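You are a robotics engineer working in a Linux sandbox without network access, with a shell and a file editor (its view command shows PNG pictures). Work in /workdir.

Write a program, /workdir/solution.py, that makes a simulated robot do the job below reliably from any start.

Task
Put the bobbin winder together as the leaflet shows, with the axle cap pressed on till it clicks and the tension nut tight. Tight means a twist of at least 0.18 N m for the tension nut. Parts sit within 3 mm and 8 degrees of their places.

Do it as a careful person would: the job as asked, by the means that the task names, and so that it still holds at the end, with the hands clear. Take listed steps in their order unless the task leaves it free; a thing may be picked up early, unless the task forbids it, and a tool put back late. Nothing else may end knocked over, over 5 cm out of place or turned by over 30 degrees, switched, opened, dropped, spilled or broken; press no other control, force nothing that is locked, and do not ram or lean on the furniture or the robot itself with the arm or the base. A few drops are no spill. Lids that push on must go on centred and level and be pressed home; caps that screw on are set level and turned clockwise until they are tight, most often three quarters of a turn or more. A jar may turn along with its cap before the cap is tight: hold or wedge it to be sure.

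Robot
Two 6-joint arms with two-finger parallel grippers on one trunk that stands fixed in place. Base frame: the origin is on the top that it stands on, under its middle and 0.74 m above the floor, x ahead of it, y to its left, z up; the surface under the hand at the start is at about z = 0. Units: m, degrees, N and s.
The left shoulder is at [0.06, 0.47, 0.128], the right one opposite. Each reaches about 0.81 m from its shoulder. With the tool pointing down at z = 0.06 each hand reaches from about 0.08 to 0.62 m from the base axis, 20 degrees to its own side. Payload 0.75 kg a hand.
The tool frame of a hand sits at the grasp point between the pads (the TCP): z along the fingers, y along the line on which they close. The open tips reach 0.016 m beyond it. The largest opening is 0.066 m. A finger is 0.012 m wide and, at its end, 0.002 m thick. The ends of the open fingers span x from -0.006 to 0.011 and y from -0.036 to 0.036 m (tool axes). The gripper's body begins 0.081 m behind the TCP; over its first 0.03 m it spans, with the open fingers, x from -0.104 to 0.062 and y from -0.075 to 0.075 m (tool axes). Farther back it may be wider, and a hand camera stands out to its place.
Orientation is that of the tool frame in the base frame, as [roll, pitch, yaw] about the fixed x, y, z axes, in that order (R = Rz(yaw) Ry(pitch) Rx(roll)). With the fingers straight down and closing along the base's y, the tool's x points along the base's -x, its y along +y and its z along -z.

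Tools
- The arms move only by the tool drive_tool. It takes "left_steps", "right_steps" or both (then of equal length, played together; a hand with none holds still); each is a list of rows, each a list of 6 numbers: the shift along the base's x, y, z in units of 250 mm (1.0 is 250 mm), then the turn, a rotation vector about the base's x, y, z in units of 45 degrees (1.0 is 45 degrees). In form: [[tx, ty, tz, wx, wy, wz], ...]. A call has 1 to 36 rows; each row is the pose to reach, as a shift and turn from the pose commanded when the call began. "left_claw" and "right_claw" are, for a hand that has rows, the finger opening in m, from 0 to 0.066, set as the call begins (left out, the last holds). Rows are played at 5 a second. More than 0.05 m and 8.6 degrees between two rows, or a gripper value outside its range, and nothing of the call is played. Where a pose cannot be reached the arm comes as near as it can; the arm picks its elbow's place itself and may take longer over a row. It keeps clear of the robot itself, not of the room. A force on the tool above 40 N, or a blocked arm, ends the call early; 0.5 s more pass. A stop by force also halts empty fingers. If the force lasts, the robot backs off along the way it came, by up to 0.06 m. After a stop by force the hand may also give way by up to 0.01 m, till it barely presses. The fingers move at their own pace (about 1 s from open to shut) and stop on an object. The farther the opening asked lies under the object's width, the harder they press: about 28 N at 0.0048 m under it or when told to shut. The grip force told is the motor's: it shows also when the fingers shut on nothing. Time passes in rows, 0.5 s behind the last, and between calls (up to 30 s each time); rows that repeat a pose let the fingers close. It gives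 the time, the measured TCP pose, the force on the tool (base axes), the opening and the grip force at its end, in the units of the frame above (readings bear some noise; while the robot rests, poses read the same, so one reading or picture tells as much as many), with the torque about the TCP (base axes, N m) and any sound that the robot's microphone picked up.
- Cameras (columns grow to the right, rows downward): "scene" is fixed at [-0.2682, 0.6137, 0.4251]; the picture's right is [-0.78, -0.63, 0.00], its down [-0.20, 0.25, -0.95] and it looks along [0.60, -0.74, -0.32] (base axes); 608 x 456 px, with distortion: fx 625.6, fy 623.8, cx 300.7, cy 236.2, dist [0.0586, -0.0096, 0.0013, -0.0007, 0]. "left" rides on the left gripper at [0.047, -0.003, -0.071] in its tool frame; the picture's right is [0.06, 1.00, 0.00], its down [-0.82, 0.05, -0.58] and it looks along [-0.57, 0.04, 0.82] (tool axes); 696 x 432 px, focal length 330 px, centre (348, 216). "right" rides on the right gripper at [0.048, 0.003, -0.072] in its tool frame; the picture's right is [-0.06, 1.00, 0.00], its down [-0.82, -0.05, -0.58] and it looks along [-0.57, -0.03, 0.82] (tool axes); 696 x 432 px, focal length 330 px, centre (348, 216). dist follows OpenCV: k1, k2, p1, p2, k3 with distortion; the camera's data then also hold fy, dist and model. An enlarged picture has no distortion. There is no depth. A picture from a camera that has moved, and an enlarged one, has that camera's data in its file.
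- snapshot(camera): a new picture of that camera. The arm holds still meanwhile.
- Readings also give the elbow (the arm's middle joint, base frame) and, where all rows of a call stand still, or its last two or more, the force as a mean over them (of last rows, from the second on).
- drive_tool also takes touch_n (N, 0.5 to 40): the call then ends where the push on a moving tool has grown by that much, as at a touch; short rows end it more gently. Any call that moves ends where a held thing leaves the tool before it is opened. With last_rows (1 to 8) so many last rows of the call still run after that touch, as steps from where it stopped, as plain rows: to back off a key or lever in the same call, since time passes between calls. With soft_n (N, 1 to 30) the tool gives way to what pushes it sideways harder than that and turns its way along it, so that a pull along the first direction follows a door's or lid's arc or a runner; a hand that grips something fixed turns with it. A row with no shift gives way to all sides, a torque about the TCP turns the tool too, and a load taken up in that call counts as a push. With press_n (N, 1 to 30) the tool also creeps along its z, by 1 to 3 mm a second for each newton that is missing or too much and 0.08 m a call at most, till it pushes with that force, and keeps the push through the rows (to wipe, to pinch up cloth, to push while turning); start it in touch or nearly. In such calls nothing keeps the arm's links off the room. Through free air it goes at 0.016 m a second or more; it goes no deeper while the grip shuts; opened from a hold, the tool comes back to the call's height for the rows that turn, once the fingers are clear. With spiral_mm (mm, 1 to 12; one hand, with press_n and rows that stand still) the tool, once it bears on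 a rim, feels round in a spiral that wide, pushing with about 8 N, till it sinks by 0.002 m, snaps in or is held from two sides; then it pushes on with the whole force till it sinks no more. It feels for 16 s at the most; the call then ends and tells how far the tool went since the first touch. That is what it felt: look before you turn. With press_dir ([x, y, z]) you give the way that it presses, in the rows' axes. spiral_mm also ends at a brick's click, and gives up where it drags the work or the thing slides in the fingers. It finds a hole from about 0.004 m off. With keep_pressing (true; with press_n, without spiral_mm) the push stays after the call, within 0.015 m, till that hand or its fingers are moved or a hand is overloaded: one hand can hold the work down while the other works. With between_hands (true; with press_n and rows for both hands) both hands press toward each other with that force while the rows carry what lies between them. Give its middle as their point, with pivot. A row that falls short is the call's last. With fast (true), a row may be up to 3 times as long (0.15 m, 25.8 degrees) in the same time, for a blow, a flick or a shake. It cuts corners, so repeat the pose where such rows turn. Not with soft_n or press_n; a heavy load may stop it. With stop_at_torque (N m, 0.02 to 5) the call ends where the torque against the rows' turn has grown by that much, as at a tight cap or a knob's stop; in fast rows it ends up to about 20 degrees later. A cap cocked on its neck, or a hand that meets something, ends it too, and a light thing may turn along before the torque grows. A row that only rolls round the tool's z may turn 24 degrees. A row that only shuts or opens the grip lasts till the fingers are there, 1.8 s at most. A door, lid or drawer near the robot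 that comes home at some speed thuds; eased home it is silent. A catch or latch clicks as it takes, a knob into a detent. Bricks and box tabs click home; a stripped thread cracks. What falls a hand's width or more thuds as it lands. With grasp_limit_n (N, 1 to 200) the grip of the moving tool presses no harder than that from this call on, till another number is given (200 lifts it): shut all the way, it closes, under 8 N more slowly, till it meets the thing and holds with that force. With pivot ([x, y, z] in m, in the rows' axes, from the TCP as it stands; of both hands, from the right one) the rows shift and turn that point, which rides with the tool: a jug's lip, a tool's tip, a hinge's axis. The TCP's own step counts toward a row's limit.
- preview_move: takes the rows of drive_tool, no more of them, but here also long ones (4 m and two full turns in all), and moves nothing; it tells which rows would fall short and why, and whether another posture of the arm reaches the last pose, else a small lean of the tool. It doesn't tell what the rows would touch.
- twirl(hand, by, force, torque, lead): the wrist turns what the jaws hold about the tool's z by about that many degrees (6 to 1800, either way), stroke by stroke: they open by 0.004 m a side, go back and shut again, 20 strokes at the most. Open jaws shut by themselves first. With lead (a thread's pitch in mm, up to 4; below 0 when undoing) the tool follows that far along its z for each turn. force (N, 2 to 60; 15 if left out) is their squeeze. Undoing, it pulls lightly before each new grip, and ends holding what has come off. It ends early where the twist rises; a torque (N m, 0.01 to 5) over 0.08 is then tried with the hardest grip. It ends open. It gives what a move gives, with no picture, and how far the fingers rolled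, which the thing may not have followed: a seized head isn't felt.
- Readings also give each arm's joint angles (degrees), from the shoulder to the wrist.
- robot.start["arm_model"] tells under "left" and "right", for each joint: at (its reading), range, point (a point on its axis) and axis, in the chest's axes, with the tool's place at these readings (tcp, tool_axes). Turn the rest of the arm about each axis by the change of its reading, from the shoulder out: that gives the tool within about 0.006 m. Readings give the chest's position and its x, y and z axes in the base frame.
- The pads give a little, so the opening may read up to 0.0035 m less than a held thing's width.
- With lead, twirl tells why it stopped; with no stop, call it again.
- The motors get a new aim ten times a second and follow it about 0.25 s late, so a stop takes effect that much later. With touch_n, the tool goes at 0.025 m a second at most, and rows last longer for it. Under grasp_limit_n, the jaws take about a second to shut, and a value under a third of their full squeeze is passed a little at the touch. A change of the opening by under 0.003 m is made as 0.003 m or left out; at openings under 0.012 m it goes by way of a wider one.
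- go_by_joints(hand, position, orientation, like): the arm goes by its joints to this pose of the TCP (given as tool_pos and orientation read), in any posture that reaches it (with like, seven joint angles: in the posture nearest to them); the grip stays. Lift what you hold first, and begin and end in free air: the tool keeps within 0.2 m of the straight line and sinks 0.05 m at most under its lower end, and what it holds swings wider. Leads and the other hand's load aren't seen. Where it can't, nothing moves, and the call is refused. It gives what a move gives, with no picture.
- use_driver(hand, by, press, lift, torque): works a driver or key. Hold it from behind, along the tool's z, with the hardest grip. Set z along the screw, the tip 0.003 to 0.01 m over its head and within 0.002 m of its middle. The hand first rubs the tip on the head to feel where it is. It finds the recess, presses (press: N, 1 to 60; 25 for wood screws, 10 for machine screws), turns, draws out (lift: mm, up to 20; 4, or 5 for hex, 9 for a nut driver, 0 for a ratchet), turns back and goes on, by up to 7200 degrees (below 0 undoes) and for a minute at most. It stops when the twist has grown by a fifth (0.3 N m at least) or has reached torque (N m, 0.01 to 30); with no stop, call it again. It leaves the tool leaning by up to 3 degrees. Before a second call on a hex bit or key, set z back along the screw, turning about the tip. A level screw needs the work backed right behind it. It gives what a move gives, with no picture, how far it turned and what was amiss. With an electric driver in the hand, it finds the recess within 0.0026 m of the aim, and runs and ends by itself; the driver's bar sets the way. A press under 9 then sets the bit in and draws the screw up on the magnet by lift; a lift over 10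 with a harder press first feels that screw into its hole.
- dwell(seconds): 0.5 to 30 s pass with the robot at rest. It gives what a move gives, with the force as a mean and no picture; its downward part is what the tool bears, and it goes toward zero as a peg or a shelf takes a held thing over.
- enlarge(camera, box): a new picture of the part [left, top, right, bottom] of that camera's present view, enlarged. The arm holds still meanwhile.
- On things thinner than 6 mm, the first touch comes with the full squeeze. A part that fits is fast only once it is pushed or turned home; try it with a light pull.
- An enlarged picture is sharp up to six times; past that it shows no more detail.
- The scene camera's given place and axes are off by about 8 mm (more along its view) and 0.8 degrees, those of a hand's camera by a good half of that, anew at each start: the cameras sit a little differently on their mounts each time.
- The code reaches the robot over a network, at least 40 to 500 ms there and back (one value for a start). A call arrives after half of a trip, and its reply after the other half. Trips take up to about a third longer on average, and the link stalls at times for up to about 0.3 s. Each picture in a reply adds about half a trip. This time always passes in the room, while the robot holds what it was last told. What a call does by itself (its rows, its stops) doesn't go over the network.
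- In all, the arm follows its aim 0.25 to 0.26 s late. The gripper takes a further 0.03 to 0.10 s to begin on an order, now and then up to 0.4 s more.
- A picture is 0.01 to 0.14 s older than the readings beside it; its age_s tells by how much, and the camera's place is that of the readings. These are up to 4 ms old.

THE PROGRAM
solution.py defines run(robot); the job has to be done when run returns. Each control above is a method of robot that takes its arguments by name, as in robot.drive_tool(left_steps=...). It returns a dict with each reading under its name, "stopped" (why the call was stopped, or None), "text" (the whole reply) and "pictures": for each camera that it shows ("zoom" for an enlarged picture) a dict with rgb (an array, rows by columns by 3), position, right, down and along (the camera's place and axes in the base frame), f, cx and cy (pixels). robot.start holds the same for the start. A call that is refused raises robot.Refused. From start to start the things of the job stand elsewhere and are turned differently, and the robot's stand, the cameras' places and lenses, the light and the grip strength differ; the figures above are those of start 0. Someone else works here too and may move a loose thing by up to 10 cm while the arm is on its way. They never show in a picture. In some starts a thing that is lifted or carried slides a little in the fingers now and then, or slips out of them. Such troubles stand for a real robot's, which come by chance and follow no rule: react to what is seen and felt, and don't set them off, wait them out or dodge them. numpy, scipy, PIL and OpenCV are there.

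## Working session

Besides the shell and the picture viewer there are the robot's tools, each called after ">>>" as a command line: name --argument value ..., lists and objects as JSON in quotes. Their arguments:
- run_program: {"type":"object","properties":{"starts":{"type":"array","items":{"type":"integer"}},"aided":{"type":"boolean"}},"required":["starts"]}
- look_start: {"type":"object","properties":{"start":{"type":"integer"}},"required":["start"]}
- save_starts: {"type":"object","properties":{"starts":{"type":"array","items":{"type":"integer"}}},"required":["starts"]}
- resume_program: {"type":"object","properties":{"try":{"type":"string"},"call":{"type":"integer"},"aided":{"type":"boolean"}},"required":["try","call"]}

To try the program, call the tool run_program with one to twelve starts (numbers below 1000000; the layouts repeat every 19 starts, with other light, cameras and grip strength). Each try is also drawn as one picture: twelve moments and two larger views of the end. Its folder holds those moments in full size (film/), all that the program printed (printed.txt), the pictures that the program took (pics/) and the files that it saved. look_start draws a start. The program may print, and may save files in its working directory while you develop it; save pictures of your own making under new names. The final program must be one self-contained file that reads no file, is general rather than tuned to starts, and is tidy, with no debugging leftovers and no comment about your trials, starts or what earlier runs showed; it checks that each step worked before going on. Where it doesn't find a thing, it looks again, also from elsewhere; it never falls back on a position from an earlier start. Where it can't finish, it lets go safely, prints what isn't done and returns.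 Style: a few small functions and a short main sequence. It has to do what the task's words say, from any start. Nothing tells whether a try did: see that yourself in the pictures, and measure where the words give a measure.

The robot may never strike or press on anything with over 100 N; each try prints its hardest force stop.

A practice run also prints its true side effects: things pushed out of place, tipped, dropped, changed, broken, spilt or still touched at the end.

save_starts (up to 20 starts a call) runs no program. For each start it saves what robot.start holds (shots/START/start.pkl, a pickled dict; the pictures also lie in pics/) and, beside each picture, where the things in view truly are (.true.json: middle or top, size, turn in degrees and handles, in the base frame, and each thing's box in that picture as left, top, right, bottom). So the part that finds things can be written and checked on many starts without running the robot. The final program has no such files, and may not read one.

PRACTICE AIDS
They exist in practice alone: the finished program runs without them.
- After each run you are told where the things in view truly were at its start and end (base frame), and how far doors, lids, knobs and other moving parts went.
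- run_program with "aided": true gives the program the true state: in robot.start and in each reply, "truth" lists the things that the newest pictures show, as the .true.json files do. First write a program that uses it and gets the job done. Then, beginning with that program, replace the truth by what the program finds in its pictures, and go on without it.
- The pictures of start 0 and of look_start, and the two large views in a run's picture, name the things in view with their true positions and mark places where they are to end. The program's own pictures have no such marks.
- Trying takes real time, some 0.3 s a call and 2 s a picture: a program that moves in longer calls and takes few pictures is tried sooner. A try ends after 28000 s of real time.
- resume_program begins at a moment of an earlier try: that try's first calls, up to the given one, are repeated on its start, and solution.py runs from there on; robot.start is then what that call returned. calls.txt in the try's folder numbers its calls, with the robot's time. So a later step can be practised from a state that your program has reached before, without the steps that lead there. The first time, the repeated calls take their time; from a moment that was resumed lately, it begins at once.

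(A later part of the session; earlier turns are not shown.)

```bash
cd /workdir && cat src/d_arm.py
```

```text
# ---------------------------------------------------------------- the arms

JOINTS = [0, 1, 3, 4, 5, 6]
PLAY = np.radians([0.22, 0.62, 0.4, 0.12, 0.08, 0.28])  # how far each joint trails its aim
LEAST_MOVE = np.radians(0.08)
MOST_INWARD = 76.5  # the first joint's turn at which the arm would come too near the trunk
LONGEST_REACH = 0.588  # from shoulder to wrist
OPEN = 0.066


class Trouble(Exception):
    """A step did not work out."""


def turn_between(axis, a, b):
    """The turn about the axis, in radians, that brings a nearest to b."""
    return np.arctan2(axis @ np.cross(a, b), a @ b - (a @ axis) * (b @ axis))


class Chain:
    """The kinematics of an arm, from the model that the robot gives."""

    def __init__(self, model, chest):
        self.rest, self.limits = np.radians(model["at"])[JOINTS], np.radians(model["range"])[JOINTS]
        self.points, self.axes = carry(chest, model["point"])[JOINTS], unit(np.array(model["axis"])[JOINTS])
        self.tool = frame(Rotation.from_matrix(np.transpose(model["tool_axes"])).as_matrix(), carry(chest, model["tcp"]))
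        self.shoulder, self.elbow, self.wrist = self.points[[1, 2, 4]]
        self.wrist_in_tool = carry(inverse(self.tool), self.wrist)

    def link(self, joints, count):
        """How the link behind so many joints has moved from its rest."""
        motion = np.eye(4)
        for point, axis, change in list(zip(self.points, self.axes, joints - self.rest))[:count]:
            rotation = spin(axis * change)
            motion = motion @ frame(rotation, point - rotation @ point)
        return motion

    def pose(self, joints):
        return self.link(joints, 6) @ self.tool

    def solve(self, pose):
        """The joint angles for a pose, elbow up and wrist bent down; out of reach, the arm is stretched."""
        axes, upper, fore = self.axes, self.elbow - self.shoulder, self.wrist - self.elbow
        reach, change = carry(pose, self.wrist_in_tool) - self.shoulder, np.zeros(6)
        change[0] = turn_between(axes[0], upper + fore, reach)
        cosine = (reach @ reach - upper @ upper - fore @ fore) / (2 * np.linalg.norm(upper) * np.linalg.norm(fore))
        change[2] = np.arccos(np.clip(cosine, -1, 1)) - turn_between(axes[2], upper, fore)
        change[1] = turn_between(axes[1], upper + spin(axes[2] * change[2]) @ fore, reach @ spin(axes[0] * change[0]))
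        hand = self.link(self.rest + change, 3)[:3, :3].T @ pose[:3, :3] @ self.tool[:3, :3].T
        outward = axes[5] * np.sign(axes[5] @ self.tool[:3, 2])
        change[4] = np.radians(angle(fore, hand @ outward)) - turn_between(axes[4], fore, outward)
        change[3] = turn_between(axes[3], spin(axes[4] * change[4]) @ outward, hand @ outward)
        roll = (spin(axes[3] * change[3]) @ spin(axes[4] * change[4])).T @ hand
        change[5] = turn_between(axes[5], axes[4], roll @ axes[4])
        return (self.rest + change + np.pi) % (2 * np.pi) - np.pi


class Arm:
    """One arm with its hand and camera. Poses are true ones: the readings put right by offsets."""

    def __init__(self, robot, name):
        self.robot, self.name, self.side = robot, name, 1 if name == "left" else -1
        self.chain = Chain(robot.start["arm_model"][name], frame(position=robot.start["chest position"]))
        self.offsets, self.lag = np.zeros(6), np.zeros(6)
        self.note(robot.start)
        self.command = frame(turn_onto(self.pose[:3, 2], -Z) @ self.pose[:3, :3], self.pose[:3, 3])
        self.sag = self.chain.solve(self.command) - self.joints
        self.lens = robot.start["pictures"][name]
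        self.told_mount = inverse(self.pose) @ camera_pose(self.lens)
        self.mount = self.measured_mount(self.lens)

    def measured_mount(self, picture):
        """The camera's pose in the tool frame, from where it sees the open fingers."""
        for _ in range(3):
            view = View(picture, camera_pose(picture))
            fingers = fit_fingers(view, view.camera @ inverse(self.told_mount), self.gap)
            if fingers.share > 0.6:
                return inverse(fingers.pose) @ view.camera
            self.follow(self.route([shifted(self.pose, 0.03 * self.side * Y)]))
            picture = self.robot.snapshot(camera=self.name)["pictures"][self.name]
        raise Trouble(f"the {self.name} camera does not make out the fingers")

    def note(self, reply):
        rotation = Rotation.from_euler("xyz", reply[f"{self.name}_orientation"], degrees=True).as_matrix()
        self.joints = self.chain.solve(frame(rotation, reply[f"{self.name}_tool_pos"]))
        self.gap, self.force = reply[f"{self.name}_finger_gap"], np.array(reply[f"{self.name}_ft_force"])
        return reply

    @property
    def pose(self):
        return self.pose_at(self.joints)

    def pose_at(self, joints):
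        return self.chain.pose(joints + self.offsets)

    def joints_for(self, pose):
        return self.chain.solve(pose) - self.offsets

    def strain(self, pose):
        """0 for a pose well within the arm's range, 1 at its limit and more beyond it."""
        joints = self.joints_for(pose)
        to_limits = np.degrees(np.minimum(joints - self.chain.limits[:, 0], self.chain.limits[:, 1] - joints))
        to_limits[0] = MOST_INWARD - np.degrees(joints[0])
        reach = np.linalg.norm(carry(pose, self.chain.wrist_in_tool) - self.chain.shoulder)
        elbow_out = self.side * (carry(self.chain.link(joints, 2), self.chain.elbow) - self.chain.shoulder)[1]
        return max(0, *(1 - (to_limits - [1.5, 5, 5, 15, 4, 15]) / 6), 1 + (reach - LONGEST_REACH) / 0.03, elbow_out / 0.03)

    def within_reach(self, pose):
        """The pose, drawn in toward the shoulder if it lies too far out."""
        out = carry(pose, self.chain.wrist_in_tool) - self.chain.shoulder
        beyond = np.linalg.norm(out[:2]) - np.sqrt((LONGEST_REACH - 3 * MM) ** 2 - out[2] ** 2)
        return shifted(pose, -max(beyond, 0) * unit(out * [1, 1, 0]))

    def view_of(self, picture):
        self.joints = self.chain.solve(camera_pose(picture) @ inverse(self.told_mount))
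        return View(picture, self.pose @ self.mount, self.pose, self.gap)

    def look(self):
        return self.view_of(self.robot.snapshot(camera=self.name)["pictures"][self.name])

    def look_at(self, point, reach):
        """An enlarged picture of all within reach of the point."""
        wide = View(self.lens, self.pose @ self.mount)
        half = wide.size / 2 * np.clip(2 * reach * wide.f / wide.depth(point) / wide.size[1], 0.2, 1)
        middle = np.clip(wide.pixels(point), half, wide.size - half)
        box = np.r_[middle - half, middle + half].round().astype(int).tolist()
        return self.view_of(self.robot.enlarge(camera=self.name, box=box)["pictures"]["zoom"])

    def send(self, aims, **options):
        """Plays rows of joint angles. Each joint ends short of its command by its sag and its lag."""
        poses = [self.chain.pose(aim + self.sag) for aim in aims]
        rows = [difference(self.command, pose) / np.repeat([0.25, np.pi / 4], 3) for pose in poses]
        reply = self.note(self.robot.drive_tool(**{f"{self.name}_steps": np.array(rows).tolist()}, **options))
        self.command = self.chain.pose(self.joints + self.sag) if reply["stopped"] else poses[-1]
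        self.lag = self.chain.solve(self.command) - self.sag - self.joints
        return reply

    def drive(self, path, free=True, **options):
        """Leads each joint along the path by its play. With free, nothing is touched, so the sag shows."""
        before, lag, aims = self.joints, self.lag, []
        for last, joints in zip([before, *path], path):
            lag = np.where(abs(joints - last) > LEAST_MOVE, np.sign(joints - last) * PLAY, lag)
            aims.append(joints + lag)
        reply = self.send(aims, **options)
        if free and not reply["stopped"]:
            way = abs(self.joints - before)
            sagged = (self.lag - lag) * (1 - np.exp(-0.5 * (way > np.radians(0.03)) - way.max() / 0.1))
            self.sag, self.lag = self.sag + sagged, self.lag - sagged
        return reply

    def follow(self, path, **options):
        for start in range(0, len(path), 30):
            stopped = self.drive(path[start:start + 30], **options)["stopped"]
            if stopped:
                raise Trouble(f"the {self.name} arm was stopped: {stopped}")

    def route(self, poses, step=0.03):
        """Rows of joint angles that take the hand straight from pose to pose, turning as its joints allow."""
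        rows = [self.joints]
        for pose in poses:
            first, change = rows[-1], self.joints_for(pose) - rows[-1]
            probes = [self.pose_at(first + share * change) for share in np.linspace(0, 1, 5)]
            start, shift = probes[0][:3, 3], pose[:3, 3] - probes[0][:3, 3]
            turning = 4 * max(np.linalg.norm(difference(a, b)[3:]) for a, b in zip(probes, probes[1:]))
            count = int(max(np.linalg.norm(shift) / step, turning / 0.1)) + 1
            rows += [self.joints_for(frame(self.pose_at(first + share * change)[:3, :3], start + share * shift))
                     for share in np.arange(1, count + 1) / count]
        return rows[1:]

    def settle(self, pose, within, tries=6, step=0.015):
        """Goes straight to the pose and corrects till it is within that distance; the height counts a third."""
        for _ in range(tries):
            if np.linalg.norm(difference(self.pose, pose) * [1, 1, 0.33, 0.03, 0.03, 0.01]) < within:
                break
            self.follow(self.route([pose], step))

    def lower(self, pose, step=3 * MM, **options):
        """Goes slowly to a pose where something may be in the way. Tells how far above it the hand stays."""
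        path = self.route([pose], step)
        stopped = self.drive(path + path[-1:], free=False, **options)["stopped"]
        if stopped:
            raise Trouble(f"the {self.name} arm was stopped: {stopped}")
        return self.pose[2, 3] - pose[2, 3]

    def roll(self, to, step, **options):
        """Turns the last joint alone to this angle, by step degrees a row. Tells why it was stopped, if it was."""
        while True:
            aim = self.joints + self.lag
            way = to - np.degrees(aim[5])
            if abs(way) < 0.1:
                return None
            angles = np.linspace(0, np.clip(way, -34 * step, 34 * step).clip(-175, 175), int(min(abs(way), 175, 34 * step) / step) + 2)[1:]
            stopped = self.send([aim + np.radians([0, 0, 0, 0, 0, by]) for by in angles], **options)["stopped"]
            if stopped:
                return stopped

    def ease(self):
        """Takes back the push that the arm has built up against something."""
        aim = self.joints + np.clip(self.lag, -PLAY / 2, PLAY / 2)
        self.send([aim, aim])

    def hold_still(self, rows=2, **options):
        return self.note(self.robot.drive_tool(**{f"{self.name}_steps": [[0.0] * 6] * rows}, **options))

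    def set_gap(self, gap, **options):
        self.hold_still(**{f"{self.name}_claw": float(min(gap, OPEN))}, **options)
```

```bash
cd /workdir && cat src/e_bench.py src/f_survey.py src/h_plan.py
```

```text
# ---------------------------------------------------------------- the room and the ways through it

CRUISE = 0.125  # the height of the fingertips, or of what they carry, on the way
MAST = [(0, 0, 0.05, 0, 0.08), (0, 0, 0.028, 0, 0.6)]
LEAFLET_GAP, LEAFLET_SLOPE = 0.015, 0.3  # it stands behind the board and leans away


@lru_cache
def hand_points(gap):
    """Points all over the fingers, the gripper's body, the camera and the wrist, in the tool frame."""
    fingers = [(x, side * (gap / 2 / MM + y), 16 - up) for up in (0, 4, 8, 13, 19, 26, 33, 40, 50, 60, 72, 85) for side in (1, -1)
               for x in np.linspace(-1.8 - 0.36 * up, 7.8 + 0.2 * min(up, 40), 3 + up // 14)
               for y in np.linspace(0, min(1.6 + 0.437 * up, 30), 2 + (up > 20))]
    blocks = (((-40, 45), 75, (-111, -81)), ((-104, 0), 30, (-150, -81)), ((30, 95), 28, (-125, -68)), ((-45, 45), 45, (-240, -111)))
    body = [(x, y, z) for xs, half, zs in blocks for x in np.linspace(*xs, 5) for y in np.linspace(-half, half, 5) for z in np.linspace(*zs, 3)]
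    return np.array(fingers + body) * MM


def part_drums(part, place):
    """Upright drums (x, y, radius, bottom, top) that make up a part at this place."""
    if angle(place[:3, 2], Z) > 15:
        x, y, z = carry(place, part.height / 2 * Z)
        return [(x, y, np.hypot(part.radius, part.height / 2), 0, z + part.radius)]
    x, y, z = place[:3, 3]
    drums = [(x, y, radius, z + bottom, z + top) for radius, bottom, top in part.drums]
    return drums + (part_drums(HANDLE, place @ frame(position=HANDLE_FOOT)) if part is WHEEL else [])


class Bench:
    """The arms, and what is known of the board, the winder base and the parts."""

    def __init__(self, robot):
        self.arms = [Arm(robot, "left"), Arm(robot, "right")]
        self.board = self.base = None
        self.loose, self.fitted = {}, []

    def seat(self, part, yaw=0.0):
        return self.base @ frame(turn(Z, yaw), part.pin.foot + part.seat * Z)

    def places(self):
        return [*self.loose.items(), *((part, self.seat(part)) for part in self.fitted)]

    def drums(self, without=None):
        drums = list(MAST)
        for pin in PINS:
            x, y, z = carry(self.base, pin.foot)
            drums += [(x, y, pin.radius, z, z + pin.top), (x, y, pin.collar, z, z + pin.seat)]
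        return drums + [drum for part, place in self.places() if part is not without for drum in part_drums(part, place)]

    def level(self, points):
        """The height of the table, the board or the plate under the points."""
        on_board = (abs(carry(inverse(self.board), points))[..., :2] < BOARD[:2] / 2).all(-1)
        on_plate = (abs(carry(inverse(self.base), points))[..., :2] < PLATE[:2] / 2).all(-1)
        return np.where(on_plate, PLATE_TOP, on_board * BOARD[2])

    def clearance(self, tool, gap, drums):
        """How far the hand keeps from these drums, the plate, the leaflet and whatever lies beside the board."""
        points, (x, y, radius, _, top) = carry(tool, hand_points(round(gap, 3))), np.transpose(drums)[..., None]
        to_drums = np.maximum(np.hypot(points[:, 0] - x, points[:, 1] - y) - radius, points[:, 2] - top)
        high = points[points[:, 2] > carry(tool, TIP)[2] + 0.015]
        to_plate = (abs(carry(inverse(self.base), points) + PLATE[2] * Z) - PLATE * [0.5, 0.5, 1]).max(1)
        ahead, beside, up = carry(inverse(self.board), high).T
        to_leaflet = np.maximum(BOARD[0] / 2 + LEAFLET_GAP + LEAFLET_SLOPE * up - ahead, abs(beside) - 0.24)
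        to_clutter = np.maximum(BOARD[1] / 2 + 0.09 - abs(beside), up - 0.12)
        over_plate = self.level(carry(tool, TIP)) == PLATE_TOP
        return min(to_drums.min(), to_leaflet.min(), to_clutter.min(), np.inf if over_plate else to_plate.min())

    def travel(self, arm, goal, hanging=0.0):
        """Takes the hand up, across and down to the goal; what it holds hangs that far below its tips."""
        def cruising(pose):
            return arm.within_reach(shifted(pose, max(CRUISE + hanging - carry(pose, TIP)[2], 0) * Z))

        def trouble_on(path):
            poses = [arm.pose_at(joints) for joints in path[::2]]
            return (max(0.02 - min(self.clearance(pose, arm.gap, MAST) for pose in poses), 0)
                    + 0.01 * max(max(map(arm.strain, poses)) - 1, 0) + 1e-5 * len(path))

        start, end = cruising(arm.pose), cruising(goal)
        ways = [[start, end, goal]]
        for x, y in ((0.27, 0.2), (0.24, 0.1), (0.32, 0.28)):
            hub = (x, arm.side * y, max(start[2, 3], end[2, 3]))
            ways.append([start, frame(start[:3, :3], hub), frame(end[:3, :3], hub), end, goal])
        paths = [arm.route(way) for way in ways]
        arm.follow(paths[0] if self.board is None else min(paths, key=trouble_on))

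    def park(self, arm):
        goal = frame(pointing_down(-90 * arm.side), (0.3, 0.36 * arm.side, 0.26))
        if np.linalg.norm(difference(arm.pose, goal)[:3]) > 0.03:
            self.travel(arm, goal)

    def make_room_for(self, arm):
        self.park(self.arms[arm is self.arms[0]])

    def hidden_by(self, without=None, more=()):
        """A test for the points that the other things hide."""
        parts = [(part, place) for part, place in [*self.places(), *more] if part is not without]
        drums = [drum for part, place in parts for drum in part_drums(part, place)]
        return lambda view, points: behind(points, view.eye, drums)


# ---------------------------------------------------------------- looking round

LOOKOUTS = ((0.34, 0.2, 30), (0.26, 0.2, 25), (0.32, 0.2, -5), (0.26, 0.2, -15))  # x, y to the arm's own side, lean
Sighting = namedtuple("Sighting", "arm joints base spread")  # the base's pose in the camera's frame


def good(found, share=0.6, count=60):
    return found.share >= share and found.count >= count


def look_round(bench, arm):
    """Pictures from high above the arm's half of the table, each with its joint angles."""
    bench.make_room_for(arm)
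    shots = []
    for x, y, lean in LOOKOUTS:
        bench.travel(arm, frame(pointing_down(180, lean), (x, arm.side * y, 0.31)))
        shots.append((arm.look(), arm.joints))
    return shots


def vantage(arm, point, yaw, distance):
    """A pose from which the camera sees the point above the fingers, facing about along yaw."""
    poses = []
    for aside, lean in product((0, 25, -25, 50, -50), (20, 10, 30, 0, -10)):
        axes = pointing_down(yaw + aside, lean)
        poses.append(frame(axes, point - axes @ (distance * turn(Y, -20) @ Z + arm.mount[:3, 3])))
    return min(poses, key=lambda pose: max(arm.strain(pose), 0.5))


def sighting_of(arm, joints, view, found):
    return [Sighting(arm, joints, inverse(view.camera) @ found.pose, found.spread)] if good(found, 0.7, 100) else []


def calibrate(bench, sightings):
    """Finds the joint offsets and camera tilts with which all sightings show the base level and in one place."""
    mounts = {arm: arm.mount for arm in bench.arms}
    start = upright(sightings[-1].arm.pose_at(sightings[-1].joints) @ sightings[-1].arm.mount @ sightings[-1].base)
    doubts = np.r_[np.radians([1.5, 0.7, 0.7, 2.5, 2.5, 2.5, 0.4, 0.4, 0.4] * 2), 0.05, 0.05, 0.2]
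    noise = np.diag(np.repeat([0.5 * MM, np.radians(0.15)], 3) ** 2)
    weights = [np.linalg.inv(np.linalg.cholesky(sighting.spread + noise)) for sighting in sightings]

    def errors(unknowns):
        values = unknowns * doubts
        for arm, own in zip(bench.arms, values[:18].reshape(2, 9)):
            arm.offsets, arm.mount = own[:6], turned(mounts[arm], spin(own[6:]), TIP)
        bench.base = frame(spin(values[20] * Z) @ start[:3, :3], (*(start[:2, 3] + values[18:20]), PLATE_TOP))
        return np.concatenate([unknowns] + [weight @ difference(bench.base, arm.pose_at(joints) @ arm.mount @ base)
                                            for weight, (arm, joints, base, _) in zip(weights, sightings)])

    left = errors(least_squares(errors, np.zeros(21), loss="soft_l1", f_scale=2.0).x)
    dbg("calib", len(sightings), F(np.degrees(bench.arms[0].offsets)), "|", F(np.degrees(bench.arms[1].offsets)), "| tilt", F(left[6:9] * .4), F(left[15:18] * .4), "rms", F(left[21:].std(), 2), F(abs(left[21:]).max()), "base", F(bench.base[:3, 3] * 1e3), F(heading(bench.base[:3, 0])))
    return left


def sight_base(bench, arm, shots):
    """Sightings of the base in these pictures and in closer ones from three sides."""
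    for view, _ in sorted(shots, key=lambda shot: -(shot[0].teal > 0.12)[~shot[0].blind].sum()):
        found = find_base(view) if bench.base is None else fit_base([view], bench.base, 0.025, 5.0)
        if good(found, 0.7, 120):
            bench.base = found.pose
            break
    if bench.base is None:
        return []
    sightings = [s for view, joints in shots for s in sighting_of(arm, joints, view, fit_base([view], bench.base, 0.015, 4.0))]
    for yaw in (-170, -90, -10):
        bench.travel(arm, vantage(arm, bench.base[:3, 3], arm.side * yaw, 0.23))
        view = arm.look()
        sightings += sighting_of(arm, arm.joints, view, fit_base([view], bench.base, 0.015, 4.0))
    return sightings


def survey(bench):
    """Calibrates both arms on the winder base and finds the board. Gives the pictures from above."""
    shots, sightings = {}, []
    for arm in bench.arms * 2:
        if sum(sighting.arm is arm for sighting in sightings) < 3:
            shots[arm] = look_round(bench, arm)
            sightings += sight_base(bench, arm, shots[arm])
    if not all(sum(sighting.arm is arm for sighting in sightings) >= 2 for arm in bench.arms):
        raise Trouble("the winder base was not found")
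    calibrate(bench, sightings)
    for arm in bench.arms:
        for view, joints in shots[arm]:
            view.place(arm.pose_at(joints), arm.mount)
    views = [view for arm in bench.arms for view, _ in shots[arm]]
    bench.board = upright(find_board(views, bench.base).pose)
    dbg("board", F(bench.board[:3, 3] * 1e3), F(heading(bench.board[:3, 0])))
    return views


# ---------------------------------------------------------------- choosing how to take a part

YAWS = np.arange(0, 360, 15)
LEANS = (0, 12, -12, 24, -24, 34, -34, 44)
HOVER = 0.045
WIDE, AJAR = 0.02, 0.009  # how much wider than a part the fingers are before taking it and on leaving it
Plan = namedtuple("Plan", "effort arm yaw lean")


def grasp_pose(bench, part, place, yaw, lean):
    """The hand's pose for taking a part at this place; yaw and lean count in the part's own frame."""
    axes = pointing_down(yaw, lean)
    corner = 4.8 * MM * abs(axes[2, 0])
    bite = np.clip((part.grip - part.tips - corner) / -axes[2, 2], 0, 9 * MM)
    tool = place @ frame(axes, (part.tips + corner - bite * axes[2, 2]) * Z - axes @ (TIP - bite * Z))
    corners = carry(tool, [TIP + (x * 4.8 * MM, y * part.width / 2, 0) for x in (1, -1) for y in (1, -1)])
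    return shifted(tool, max((bench.level(corners) + 0.7 * MM - corners[:, 2]).max(), 0) * Z)


def effort(bench, arm, tool, gap, drums, rise):
    """How awkward a pose is that the hand comes down to from so high above it; infinite if it can't."""
    strain = arm.strain(tool)
    if strain > 1 or abs(tool[2, 1]) > 0.25 or tool[2, 2] > -0.6 or arm.strain(shifted(tool, rise * Z)) > 1.1:
        return np.inf
    clearance = bench.clearance(tool, gap, drums)
    return strain ** 2 + 4 * max(1 - clearance / 0.012, 0) ** 2 if clearance > MM else np.inf


def taking_effort(bench, arm, part, place, yaw, lean):
    drums = bench.drums(without=part) + part_drums(part, place)[len(part.drums):]
    return effort(bench, arm, grasp_pose(bench, part, place, yaw, lean), min(part.width + WIDE, OPEN), drums, HOVER)


def fitting_effort(bench, arm, part, tool):
    """As effort, for the hand's pose when the part is home. What shares its pin is no obstacle."""
    axis = bench.seat(part)[:2, 3]
    drums = [drum for drum in bench.drums(without=part) if np.hypot(*(drum[:2] - axis)) > MM]
    return effort(bench, arm, tool, part.width + AJAR, drums, part.pin.top - part.seat + 5 * MM)


def plans(bench, part, place, arms=None):
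    """The ways to take a part at this place straight to its pin, the easiest first."""
    found = []
    for arm, lean in product(arms or bench.arms, LEANS[:1] if part is NUT else LEANS):
        leaning = (lean / 20) ** 2 + 0.3 * (lean < 0)
        if found and leaning > min(plan.effort for plan in found):
            continue
        taking = np.array([taking_effort(bench, arm, part, place, yaw, lean) for yaw in YAWS])
        if np.isfinite(taking).any():
            fitting = np.array([fitting_effort(bench, arm, part, grasp_pose(bench, part, bench.seat(part), yaw, lean)) for yaw in YAWS])
            total = taking + leaning + np.minimum(fitting, fitting.min() + (6 if part is WHEEL else 0))
            total += [0.1 * abs(arm.joints_for(grasp_pose(bench, part, place, yaw, lean))[5]) for yaw in YAWS]
            found += [Plan(cost, arm, yaw, lean) for cost, yaw in zip(total, YAWS) if np.isfinite(cost)]
    return sorted(found, key=lambda plan: plan.effort)


def seat_turn(bench, arm, part, held):
    """How to turn the held part on its pin: the wheel as in the leaflet, the rest for the best view of the base."""
    view = View(arm.lens, arm.pose @ arm.mount, arm.pose, arm.gap)

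    def cost(yaw):
        tool = bench.seat(part, yaw) @ inverse(held)
        awkward = fitting_effort(bench, arm, part, tool) + 0.1 * abs(arm.joints_for(tool)[5] - arm.joints[5])
        if part is WHEEL:
            return awkward + (6 + abs(wrapped(yaw)) / 90) * (yaw != 0)
        view.place(shifted(tool, 0.1 * Z), arm.mount)
        return awkward - len(placed_outline(view, partial(base_outline, fitted=bench.fitted), bench.base)[0]) / 150

    return min(YAWS, key=cost)
```

```bash
cd /workdir && cat src/i_work.py build.py devtail.py truthp.py main_aided.py main_t.py
```

```text
# ---------------------------------------------------------------- taking parts and fitting them

def measure(bench, arm, part, guess, shift, tilt):
    """The part's pose from an enlarged picture, or None if it is not near the guess."""
    view = arm.look_at(carry(guess, part.height / 2 * Z), np.hypot(part.radius, part.height / 2) + 2 * np.max(shift))
    found = fit_part(view, part, guess, shift, tilt, bench.hidden_by(without=part))
    dbg("measure", part.name, "moved", F(difference(guess, found.pose)[:3] * 1e3), "tilt", F(angle(found.pose[:3, 2], Z)), "share", F(found.share, 2), found.count)
    if not good(found, 0.4, 30):
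        return None
    return find_handle(view, found.pose) if part is WHEEL and part in bench.loose else found.pose


def measure_base(bench, arm, pin, held=()):
    """Brings the base's pose up to date from a wide picture and a close one of the pin."""
    hidden = bench.hidden_by(more=held)
    views = [arm.look(), arm.look_at(carry(bench.base, pin.foot + pin.top / 2 * Z), 0.06)]
    for shift, tilt in ((3 * MM, 0.4), (0.02, 1.0)):
        found = fit_base(views, bench.base, shift, (tilt, tilt, 10 * tilt), bench.fitted, hidden)
        dbg("base moved", F(difference(bench.base, found.pose)[:3] * 1e3), F(np.degrees(difference(bench.base, found.pose)[3:]), 2), "share", F(found.share, 2), found.count, "sd", F(np.sqrt(np.diag(found.spread))[:3] * 1e3, 2))
        if good(found):
            bench.base = found.pose
            return True
    return False


def holds(arm, part):
    return -4 * MM < arm.gap - part.width < 2.5 * MM


def in_hand(bench, arm, part, held):
    """The pose of the held part in the tool frame, measured anew."""
    pose = measure(bench, arm, part, arm.pose @ held, 2.5 * MM, 4.0) if holds(arm, part) else None
    if pose is None:
        raise Trouble(f"the {part.name} is not in the fingers")
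    dbg("in hand", F((inverse(arm.pose) @ pose)[:3, 3] * 1e3), "axis", F(np.degrees((inverse(arm.pose) @ pose)[:2, 2])), "gap", F(arm.gap * 1e3))
    return inverse(arm.pose) @ pose


def take(bench, part, plan):
    """Picks the part up. Gives its pose in the tool frame."""
    arm = plan.arm

    def grasp():
        return grasp_pose(bench, part, bench.loose[part], plan.yaw, plan.lean)

    def look_again(shift):
        pose = measure(bench, arm, part, bench.loose[part], shift, 3.0)
        if pose is None:
            raise Trouble(f"the {part.name} is not where it was")
        bench.loose[part] = upright(pose) if angle(pose[:3, 2], Z) < 8 else pose

    bench.make_room_for(arm)
    arm.set_gap(part.width + WIDE)
    bench.travel(arm, arm.within_reach(shifted(grasp(), HOVER * Z)))
    look_again(np.array([6, 6, 4]) * MM)
    arm.follow(arm.route([shifted(grasp(), 0.025 * Z), shifted(grasp(), 5 * MM * Z)], 0.012))
    look_again(2 * MM)
    arm.settle(grasp(), 0.9 * MM)
    dbg("at grasp", F(difference(grasp(), arm.pose)[:3] * 1e3))
    held = inverse(arm.pose) @ bench.loose[part]
    arm.set_gap(0)
    dbg("gap", F(arm.gap * 1e3))
    if not holds(arm, part):
        raise Trouble(f"the fingers missed the {part.name}")
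    arm.follow(arm.route([shifted(arm.pose, 0.03 * Z)], 0.006))
    del bench.loose[part]
    held[1, 3] = 0
    return in_hand(bench, arm, part, held)


def hanging(part, held):
    """How far the held part reaches below the fingertips."""
    return max(held[2, 3] - TIP[2], 0)


def slip_on(bench, arm, part, held):
    """Brings the held part over its pin and onto the tip of it. Gives the hand's pose for each height of the part."""
    yaw, top = seat_turn(bench, arm, part, held), part.pin.top

    def at(height):
        return bench.seat(part, yaw) @ frame(position=(height - part.seat) * Z) @ inverse(held)

    bench.travel(arm, arm.within_reach(at(top + 0.07)), hanging(part, held))
    held = in_hand(bench, arm, part, held)
    measure_base(bench, arm, part.pin, [(part, arm.pose @ held)])
    arm.follow(arm.route([at(top + 0.025), at(top + 6 * MM)], 0.012))
    for attempt in range(6):
        arm.settle(at(top + 2.5 * MM), 0.6 * MM)
        dbg("over pin", F(difference(at(top + 2.5 * MM), arm.pose)[:3] * 1e3))
        short = arm.lower(at(top - 6 * MM))
        dbg("lowered", F(difference(at(top - 6 * MM), arm.pose)[:3] * 1e3), "force", F(arm.force))
        if short < 3 * MM or part in (NUT, CAP):
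            return at
        arm.follow(arm.route([at(top + 4 * MM)], 4 * MM))
        held = in_hand(bench, arm, part, held)
    raise Trouble(f"the {part.name} does not go onto its pin")


def let_go(arm, part):
    arm.ease()
    arm.set_gap(part.width + AJAR)
    arm.follow(arm.route([arm.within_reach(shifted(arm.pose, 0.05 * Z))], 0.01))


def fit_on(bench, part):
    plan = plans(bench, part, bench.loose[part])[0]
    dbg("PLAN", part.name, plan.arm.name, plan.yaw, plan.lean, F(plan.effort))
    arm = plan.arm
    at = slip_on(bench, arm, part, take(bench, part, plan))
    if part is NUT:
        return arm.set_gap(0)
    elif part is CAP:
        for h in (-4, -10, -20):
            r = arm.drive(arm.route([at(part.seat + h * MM)], 3 * MM), free=False)
            dbg(r["text"] if h == -10 else "", r.get("sound"), F(difference(at(0), arm.pose)[2] * 1e3), F(arm.force))
    else:
        short = arm.lower(at(part.seat + max(0.5 * MM - part.tips, 0)), 5 * MM)
        dbg("seated short", F(short * 1e3), F(arm.force))
    let_go(arm, part)
    arm.set_gap(OPEN)
    measure(bench, arm, part, bench.seat(part), 2 * MM, 3.0)
    bench.fitted.append(part)

import sys,glob
# build.py final | dev | main_x.py
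mode=sys.argv[1]
s=''.join(open(f).read() for f in sorted(glob.glob('src/[a-y]_*.py')))
s+=open(mode).read() if mode.endswith('.py') else open('src/z_run.py').read()
if mode=='final': s=''.join(l for l in s.splitlines(True) if not l.strip().startswith('dbg('))
else: s+=open('devtail.py').read()
if len(sys.argv)>2:
    import pickle,base64
    d=glob.glob(f'runs/{sys.argv[2]}*')[0]; start=pickle.load(open(d+'/log.pkl','rb'))[0]
    start={k:start[k] for k in('arm_model','chest position','pictures')}
    for p in start['pictures'].values(): p.pop('rgb')
    s+='_RESUME = %r\n'%base64.b64encode(pickle.dumps((pickle.load(open(d+'/states.pkl','rb'))[int(sys.argv[3])],start)))
open('solution.py','w').write(s); compile(s,'solution.py','exec'); print(len(s.splitlines()),'lines')


# ================================================================ development wrapper (not part of the final program)
import pickle as _pickle, traceback as _tb, time as _time
_LOG, _TRACE, _BENCH, _STATES = [], [], [], {}
_bench_init = Bench.__init__
def _binit(self, robot):
    _bench_init(self, robot); _BENCH.append(self)
Bench.__init__ = _binit
def _state():
    b = _BENCH[0]
    return _pickle.loads(_pickle.dumps(dict(arms=[{k: v for k, v in vars(a).items() if k not in ('robot', 'chain', 'lens')} for a in b.arms], base=b.base, board=b.board,
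                loose={p.name: v for p, v in b.loose.items()}, fitted=[p.name for p in b.fitted])))
def resumed(robot):
    import base64
    st, start = _pickle.loads(base64.b64decode(_RESUME)); b = Bench.__new__(Bench); b.arms = []; P = {p.name: p for p in PARTS}
    for d in st['arms']:
        a = Arm.__new__(Arm); vars(a).update(d); a.robot = robot; a.lens = {**start['pictures'][a.name], 'rgb': np.zeros((432, 696, 3), np.uint8)}
        a.chain = Chain(start['arm_model'][a.name], frame(position=start['chest position'])); b.arms.append(a)
    b.base, b.board, b.loose, b.fitted = st['base'], st['board'], {P[n]: v for n, v in st['loose'].items()}, [P[n] for n in st['fitted']]
    _BENCH.append(b)
    return b
_view_init = View.__init__
def _init(self, picture, *a, **k):
    _view_init(self, picture, *a, **k); self.call = picture.get("call", 0); self.cam_name = picture.get("cam_name")
View.__init__ = _init
def _plain(x):
    if isinstance(x, View): return dict(view=x.call, cam=x.cam_name, camera=x.camera, tool=x.tool, gap=x.gap, f=x.f, middle=x.middle)
    if isinstance(x, Part): return "part:" + x.name
    if isinstance(x, Arm): return "arm:" + x.name
    if isinstance(x, dict): return {_plain(k) if isinstance(k, Part) else k: _plain(v) for k, v in x.items()}
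    if isinstance(x, (list, tuple)): return [_plain(v) for v in x]
    if isinstance(x, (np.ndarray, float, int, str, bool, type(None), np.generic)): return x
    return str(type(x))
def _traced(name):
    f = globals().get(name)
    if f is None: return
    def g(*a, **k):
        t = _time.process_time(); r = f(*a, **k)
        _TRACE.append((name, len(_LOG), _plain(a), _plain(k), _plain(r), _time.process_time() - t)); return r
    globals()[name] = g
for _n in ("fit_part", "fit_base", "fit_held", "find_base", "spot_parts"): _traced(_n)
class _Robot:
    def __init__(s, r):
        s._r = r; s.start = r.start; s.Refused = r.Refused
        for c, p in r.start.get("pictures", {}).items(): p["cam_name"] = c
    def __getattr__(s, n):
        def call(**k):
            if _BENCH: _STATES[len(_LOG)] = _state()
            r = getattr(s._r, n)(**k)
            for c, p in r.get("pictures", {}).items(): p["call"] = len(_LOG) + 1; p["cam_name"] = c
            _LOG.append((n, k, {**r, "pictures": {c: {a: b for a, b in p.items() if a != "rgb"} for c, p in r.get("pictures", {}).items()}}))
            return r
        return call
def F(q, n=1): return ' '.join('%.*f' % (n, u) for u in np.ravel(q))
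def dbg(*a): print("  [%d]" % len(_LOG), *a)
_run = run
def run(robot):
    try: _run(_Robot(robot))
    except Exception: print(_tb.format_exc())
    finally: _pickle.dump((robot.start, _LOG, _TRACE), open("log.pkl", "wb")); _pickle.dump(_STATES, open("states.pkl", "wb"))
def truth_places(bench, robot):
    T = {}
    for r in [robot.start] + [c[2] for c in _LOG]:
        for t in r.get('truth', []):
            T[t['name'] + ('2' if t['name'] == 'tension disc' and t['centre'][1] - T['bobbin winder board']['centre'][1] > 0.21 else '') if 'bobbin winder board' in T else t['name']] = t
    shift = bench.base[:3, 3] - T['winder base']['centre']
    for part, name in zip(PARTS, ('tyred spindle', 'crank wheel', 'axle cap', 'tension disc', 'tension disc2', 'tension nut', 'brass bobbin', 'spool felt', 'thread spool')):
        t = T[name]
        bench.loose[part] = frame(turn(Z, t['yaw']), (*(np.array(t['centre']) + shift)[:2], t['foot_top_z'][0]))


def truth_places(bench, robot):
    T = {}
    for r in [robot.start] + [c[2] for c in _LOG]:
        for t in r.get('truth', []):
            T[t['name'] + ('2' if t['name'] == 'tension disc' and t['centre'][1] - T['bobbin winder board']['centre'][1] > 0.21 else '') if 'bobbin winder board' in T else t['name']] = t
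    shift = bench.base[:3, 3] - T['winder base']['centre']
    for part, name in zip(PARTS, ('tyred spindle', 'crank wheel', 'axle cap', 'tension disc', 'tension disc2', 'tension nut', 'brass bobbin', 'spool felt', 'thread spool')):
        t = T[name]
        bench.loose[part] = frame(turn(Z, t['yaw']), (*(np.array(t['centre']) + shift)[:2], t['foot_top_z'][0]))


def run(robot):
    bench = Bench(robot)
    survey(bench)
    truth_places(bench, robot)
    for part in PARTS[3:6]:
        fit_on(bench, part)
        dbg([(t['name'], t['centre'], t['foot_top_z'], t['tilt'], t['yaw']) for t in _LOG[-1][2].get('truth', []) if t['name'].split()[-1] in (part.name.split()[-1], 'base')])
exec_part = None
def run(robot):
    bench = Bench(robot)
    survey(bench)
    truth_places(bench, robot)
    for part in PARTS[3:6]:
        fit_on(bench, part)
    arm = bench.arms[0]
    arm.look()
    def rep(tag):
        r = _LOG[-1][2]
        T = [(t['centre'][2] if 'nut' in t['name'] else t['centre'][:2], t['yaw']) for t in r.get('truth', []) if t['name'] in ('tension nut', 'winder base')]
        extra = [l for l in r['text'].splitlines() if not l.startswith(('left', 'right', 'chest', 'clock'))]
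        dbg(tag, 'off', F((carry(inverse(bench.base), carry(arm.pose, TIP * Z)) - STUD.foot) * 1e3), 'tilt', F(angle(arm.pose[:3, 2], -Z)), 'j6', F(np.degrees([arm.joints[5], arm.lag[5]])), 'T', r['left_wrist_torque'][2], 'gap', F(arm.gap * 1e3), extra or '', T)
    def grip_at(tips):
        return frame(turn_onto(arm.pose[:3, 2], -Z) @ arm.pose[:3, :3], carry(bench.base, STUD.foot + (tips + TIP[2]) * Z))
    arm.lower(grip_at(0.031)); rep('down')
    arm.ease(); arm.set_gap(0.036); arm.settle(grip_at(0.030), 0.6 * MM)
    for stroke in range(12):
        arm.roll(160, 20); rep('back')
        arm.set_gap(0)
        stopped = arm.roll(-160, 12, stop_at_torque=0.12); rep('turned')
        if stopped: break
        arm.set_gap(0.034)
    for k in range(2):
        arm.hold_still(); rep('still')
    arm.set_gap(0.034); rep('open'); arm.roll(100, 20); rep('back'); arm.set_gap(0); rep('shut')
    for k in range(24):
        arm.roll(np.degrees(arm.joints[5] + arm.lag[5]) - (1.5 if k < 12 else 4), 2); rep('more')
```

```bash
cd /workdir && cat runs/022_start17/printed.txt | tail -60 && tail -45 runs/022_start17/calls.txt | cut -c1-160
```

```text
  [60] measure tension disc moved 0.9 -0.4 1.3 tilt 0.2 share 0.86 174
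  [60] PLAN second tension disc left 45 0 0.0
  [63] measure second tension disc moved 0.9 -0.6 -0.9 tilt 0.6 share 0.85 173
  [65] measure second tension disc moved -0.2 -0.1 -0.1 tilt 0.7 share 0.88 178
  [67] at grasp -0.7 0.3 -0.0
  [68] gap 28.4
  [70] measure second tension disc moved -1.0 1.0 1.0 tilt 0.5 share 0.92 131
  [70] in hand 3.8 -0.1 9.4 axis -0.7 -0.1 gap 28.4
  [72] measure second tension disc moved -0.0 -0.2 0.4 tilt 0.4 share 0.96 137
  [72] in hand 3.9 -0.1 9.3 axis -0.9 -0.1 gap 28.4
  [74] base moved -0.2 -0.4 0.6 0.19 0.06 0.09 share 0.79 257 sd 0.06 0.05 0.14
  [81] over pin 0.1 0.2 -1.5
  [82] lowered 0.2 0.1 1.6 force 0.7 -3.7 3.6
  [83] seated short 2.6 1.4 -2.2 3.2
  [88] measure second tension disc moved 0.4 1.0 0.7 tilt 0.5 share 0.82 165
  [88] PLAN tension nut left 90 0 0.1
  [91] measure tension nut moved 0.7 -0.1 0.3 tilt 0.1 share 0.70 128
  [93] measure tension nut moved -0.3 0.3 -0.9 tilt 0.5 share 0.66 122
  [95] at grasp -0.6 0.4 -1.1
  [96] gap 24.8
  [98] measure tension nut moved 0.8 -0.4 0.3 tilt 1.6 share 0.76 97
  [98] in hand 1.7 -0.2 16.9 axis 0.2 1.7 gap 24.8
  [100] measure tension nut moved -0.0 0.1 0.4 tilt 0.5 share 0.71 91
  [100] in hand 1.9 -0.2 16.9 axis -0.0 1.7 gap 24.8
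  [102] base moved 0.1 0.2 -0.0 0.15 0.02 0.02 share 0.79 248 sd 0.07 0.05 0.12
  [109] over pin -0.7 -0.4 0.3
  [110] lowered 0.1 0.5 0.1 force -1.2 1.6 1.7
  [113] down off 1.7 0.1 32.4 tilt 0.6 j6 -7.4 -0.3 T 0.09 gap 24.8  [([0.292, -0.072], -90.0), (0.065, -165.0)]
  [121] back off 0.7 0.0 29.1 tilt 0.3 j6 159.3 0.6 T -0.08 gap 36.0  [([0.292, -0.072], -90.0), (0.065, -165.0)]
  [124] turned off 0.2 0.5 28.1 tilt 0.4 j6 -159.5 -0.5 T 0.06 gap 24.1  [([0.292, -0.072], -90.0), (0.065, -122.0)]
  [127] back off 0.8 0.1 28.3 tilt 0.4 j6 159.5 0.5 T -0.07 gap 34.2  [([0.292, -0.072], -90.0), (0.065, -123.0)]
  [130] turned off 0.6 0.9 27.6 tilt 0.4 j6 -159.4 -0.6 T 0.1 gap 24.5  [([0.292, -0.072], -90.0), (0.064, -84.0)]
  [133] back off -2.2 -1.2 29.2 tilt 1.4 j6 159.4 0.5 T -0.08 gap 34.6  [([0.292, -0.072], -90.0), (0.064, -84.0)]
  [136] turned off -1.4 -1.0 28.2 tilt 1.3 j6 -159.7 -0.3 T 0.07 gap 24.8  [([0.292, -0.072], -90.0), (0.063, -42.0)]
  [139] back off 0.8 -0.7 27.7 tilt 0.9 j6 159.7 0.3 T -0.06 gap 33.8  [([0.292, -0.072], -90.0), (0.063, -42.0)]
  [142] turned off 0.1 0.6 27.4 tilt 1.0 j6 -159.7 -0.3 T 0.09 gap 24.1  [([0.292, -0.072], -90.0), (0.062, -1.0)]
  [145] back off 1.2 -0.2 27.4 tilt 1.1 j6 159.7 0.3 T -0.04 gap 34.2  [([0.292, -0.072], -90.0), (0.062, -1.0)]
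  [148] turned off 0.1 0.4 26.6 tilt 0.9 j6 -159.5 -0.5 T 0.12 gap 24.8  [([0.292, -0.072], -90.0), (0.061, 38.0)]
  [151] back off -2.6 -2.2 26.4 tilt 1.9 j6 159.3 0.7 T -0.08 gap 34.6  [([0.292, -0.072], -90.0), (0.061, 38.0)]
Traceback (most recent call last):
  File "solution.py", line 1202, in run
    try: _run(_Robot(robot))
         ~~~~^^^^^^^^^^^^^^^
  File "solution.py", line 1136, in run
    stopped = arm.roll(-160, 12, stop_at_torque=0.12); rep('turned')
  File "solution.py", line 703, in roll
    stopped = self.send([aim + np.radians([0, 0, 0, 0, 0, by]) for by in angles], **options)["stopped"]
              ~~~~~~~~~^^^^^^^^^^^^^^^^^^^^^^^^^^^^^^^^^^^^^^^^^^^^^^^^^^^^^^^^^^^^^^^^^^^^^
  File "solution.py", line 643, in send
    reply = self.note(self.robot.drive_tool(**{f"{self.name}_steps": np.array(rows).tolist()}, **options))
                      ~~~~~~~~~~~~~~~~~~~~~^^^^^^^^^^^^^^^^^^^^^^^^^^^^^^^^^^^^^^^^^^^^^^^^^^^^^^^^^^^^^^
  File "solution.py", line 1193, in call
    r = getattr(s._r, n)(**k)
Refused: row 1 steps farther than a row can; nothing moved

108 145.6 s drive_tool
109 146.4 s drive_tool
110 147.8 s drive_tool
111 148.7 s drive_tool
112 148.8 s snapshot
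113 150.2 s drive_tool
114 151.2 s drive_tool
115 152.4 s drive_tool
116 153.2 s drive_tool
117 153.9 s drive_tool
118 154.7 s drive_tool
119 155.5 s drive_tool
120 156.4 s drive_tool
121 158.8 s drive_tool
122 160.1 s drive_tool
123 165.9 s drive_tool
124 169.1 s drive_tool
125 170.3 s drive_tool
126 172.7 s drive_tool
127 174.8 s drive_tool
128 176.0 s drive_tool
129 181.2 s drive_tool
130 184.4 s drive_tool
131 185.6 s drive_tool
132 187.9 s drive_tool
133 190.1 s drive_tool
134 191.4 s drive_tool
135 197.8 s drive_tool
136 200.9 s drive_tool
137 202.1 s drive_tool
138 204.6 s drive_tool
139 206.9 s drive_tool
140 208.1 s drive_tool
141 211.7 s drive_tool
142 214.9 s drive_tool
143 216.1 s drive_tool
144 218.5 s drive_tool
145 220.7 s drive_tool
146 221.9 s drive_tool
147 226.7 s drive_tool
148 229.9 s drive_tool
149 231.1 s drive_tool
150 233.5 s drive_tool
151 235.7 s drive_tool
152 236.9 s drive_tool
```

```bash
cd /workdir && cat dev.py showfits.py grid.py && ls runs && ls runs/022_start17 && ls shots/0 && cat shots/0/*scene*.true.json | head -c 3000
```

```text
import glob,pickle,os
exec(''.join(open(f).read() for f in sorted(glob.glob('/workdir/src/[a-y]_*.py'))))
from grid import grid
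def load(run): return pickle.load(open(glob.glob(f'/workdir/runs/{run}*/log.pkl')[0],'rb'))
def rpose(r,h): return frame(Rotation.from_euler('xyz',r[h+'_orientation'],degrees=True).as_matrix(),r[h+'_tool_pos'])
def mount_of(st,h):
    m=st['arm_model'][h]
    return inverse(frame(Rotation.from_matrix(np.array(m['tool_axes']).T).as_matrix(),st[h+'_tool_pos']))@camera_pose(st['pictures'][h])
_off={}
def offset_of(st,h):
    key=(id(st),h)
    if key not in _off:
        v=mkview(st['pictures'][h],st,h,st[h+'_finger_gap'],False); f=fit_fingers(v,v.tool0,v.gap)
        _off[key]=(inverse(v.camera)@f.pose,st,f.share)
    return _off[key][0]
def mkview(pic,st,h,gap=0.066,mask=True):
    cam=camera_pose(pic); tool=cam@inverse(mount_of(st,h))
    if mask: cam=tool@inverse(offset_of(st,h))
    v=View(pic,cam,tool,gap)
    if not mask: v.tool0=v.tool; v.tool=None
    return v
def draw(v,pts,scale=1,col=(0,0,255),im=None):
    if im is None: im=cv2.resize(v.rgb[...,::-1],None,fx=scale,fy=scale,interpolation=cv2.INTER_CUBIC)
    for p in pts:
        if np.all(abs(p)<3000): cv2.circle(im,tuple(((p+.5)*scale*16-8).astype(int)),14,col,-1,cv2.LINE_AA,4)
    return im
def show(v,outline,pose,scale=1,hidden=None,**k): return draw(v,v.pixels(placed_outline(v,outline,pose,hidden)[0]),scale,**k)
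F=lambda q,n=1:' '.join('%6.*f'%(n,u) for u in np.ravel(q))
def dbg(*a): pass
class Run:
    def __init__(s,name):
        s.dir=sorted(glob.glob(f'/workdir/runs/{name}*'))[0] if not os.path.isdir(name) else name
        s.start,s.log,s.trace=pickle.load(open(s.dir+'/log.pkl','rb'))
        fs=sorted((f for f in glob.glob(s.dir+'/pics/*.png') if not os.path.basename(f).startswith('000')),key=lambda f:int(os.path.basename(f).split('_')[0]))
        ns=[n for n,c in enumerate(s.log,1) if c[2]['pictures']]; s.files=dict(zip(ns,fs))
        if len(ns)!=len(fs): print('picture count',len(ns),len(fs))
    def picture(s,n,cam=None):
        if n==0: return s.start['pictures'][cam]
        c,p=list(s.log[n-1][2]['pictures'].items())[0]
        return {**p,'rgb':np.ascontiguousarray(cv2.imread(s.files[n])[...,::-1])}
    def view(s,d):
        v=View(s.picture(d['view'],d['cam']),d['camera'],d['tool'],d['gap']); v.call=d['view']; return v
    def revive(s,x):
        if isinstance(x,dict) and 'view' in x: return s.view(x)
        if isinstance(x,dict): return {s.revive(k):s.revive(v) for k,v in x.items()}
        if isinstance(x,str) and x.startswith('part:'): return [p for p in PARTS if p.name==x[5:]][0]
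        if isinstance(x,list): return [s.revive(v) for v in x]
        return x
import sys
from dev import *
# showfits.py run cols width call...
r=Run(sys.argv[1]); ims=[]; want=[int(a) for a in sys.argv[4:]]
for name,n,a,k,res,t in r.trace:
    if n in want and name in('fit_part','fit_base'):
        a=r.revive(a)
        for v in ([a[0]] if name=='fit_part' else a[0]):
            o=partial(part_outline,a[1]) if name=='fit_part' else partial(base_outline,fitted=a[4] if len(a)>4 else ())
            im=show(v,o,res[0]); cv2.putText(im,'%d %.2f %d'%(n,res[1],res[2]),(5,22),0,.7,(0,255,255),2); ims.append(im)
grid(ims,'v/a.png',int(sys.argv[2]),int(sys.argv[3]))
import sys,cv2,numpy as np,os
def grid(files,out,cols=3,w=None,label=True):
    a=[cv2.imread(x) if isinstance(x,str) else x for x in files]
    W=w or a[0].shape[1]; H=int(a[0].shape[0]*W/a[0].shape[1])
    b=[]
    for x,f in zip(a,files):
        s=min(W/x.shape[1],H/x.shape[0]); y=cv2.resize(x,None,fx=s,fy=s,interpolation=cv2.INTER_AREA if s<1 else cv2.INTER_CUBIC)
        c=np.zeros((H,W,3),np.uint8); c[:y.shape[0],:y.shape[1]]=y[:H,:W]
        if label and isinstance(f,str): cv2.putText(c,os.path.basename(f)[:-4],(4,16),0,0.5,(0,255,255),1)
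        b.append(c)
    while len(b)%cols: b.append(b[0]*0)
    cv2.imwrite(out,np.vstack([np.hstack(b[i:i+cols]) for i in range(0,len(b),cols)]))
if __name__=='__main__':
    grid(sys.argv[4:],sys.argv[1],int(sys.argv[2]),int(sys.argv[3]))
002_start1
003_start10
004_start10
005_start10
006_start10
007_start8
008_start3
009_start17
010_start3
011_start3
012_start17
012_start22
012_start3
013_start0
013_start1
014_start3
015_start10
015_start14
015_start3
016_start3
017_start3
018_start3
019_start17
020_start17
021_start17
022_start17
calls.txt
film
film.png
log.pkl
pics
printed.txt
solution.py
states.pkl
pics
start.pklcat: 'shots/0/*scene*.true.json': No such file or directory
```

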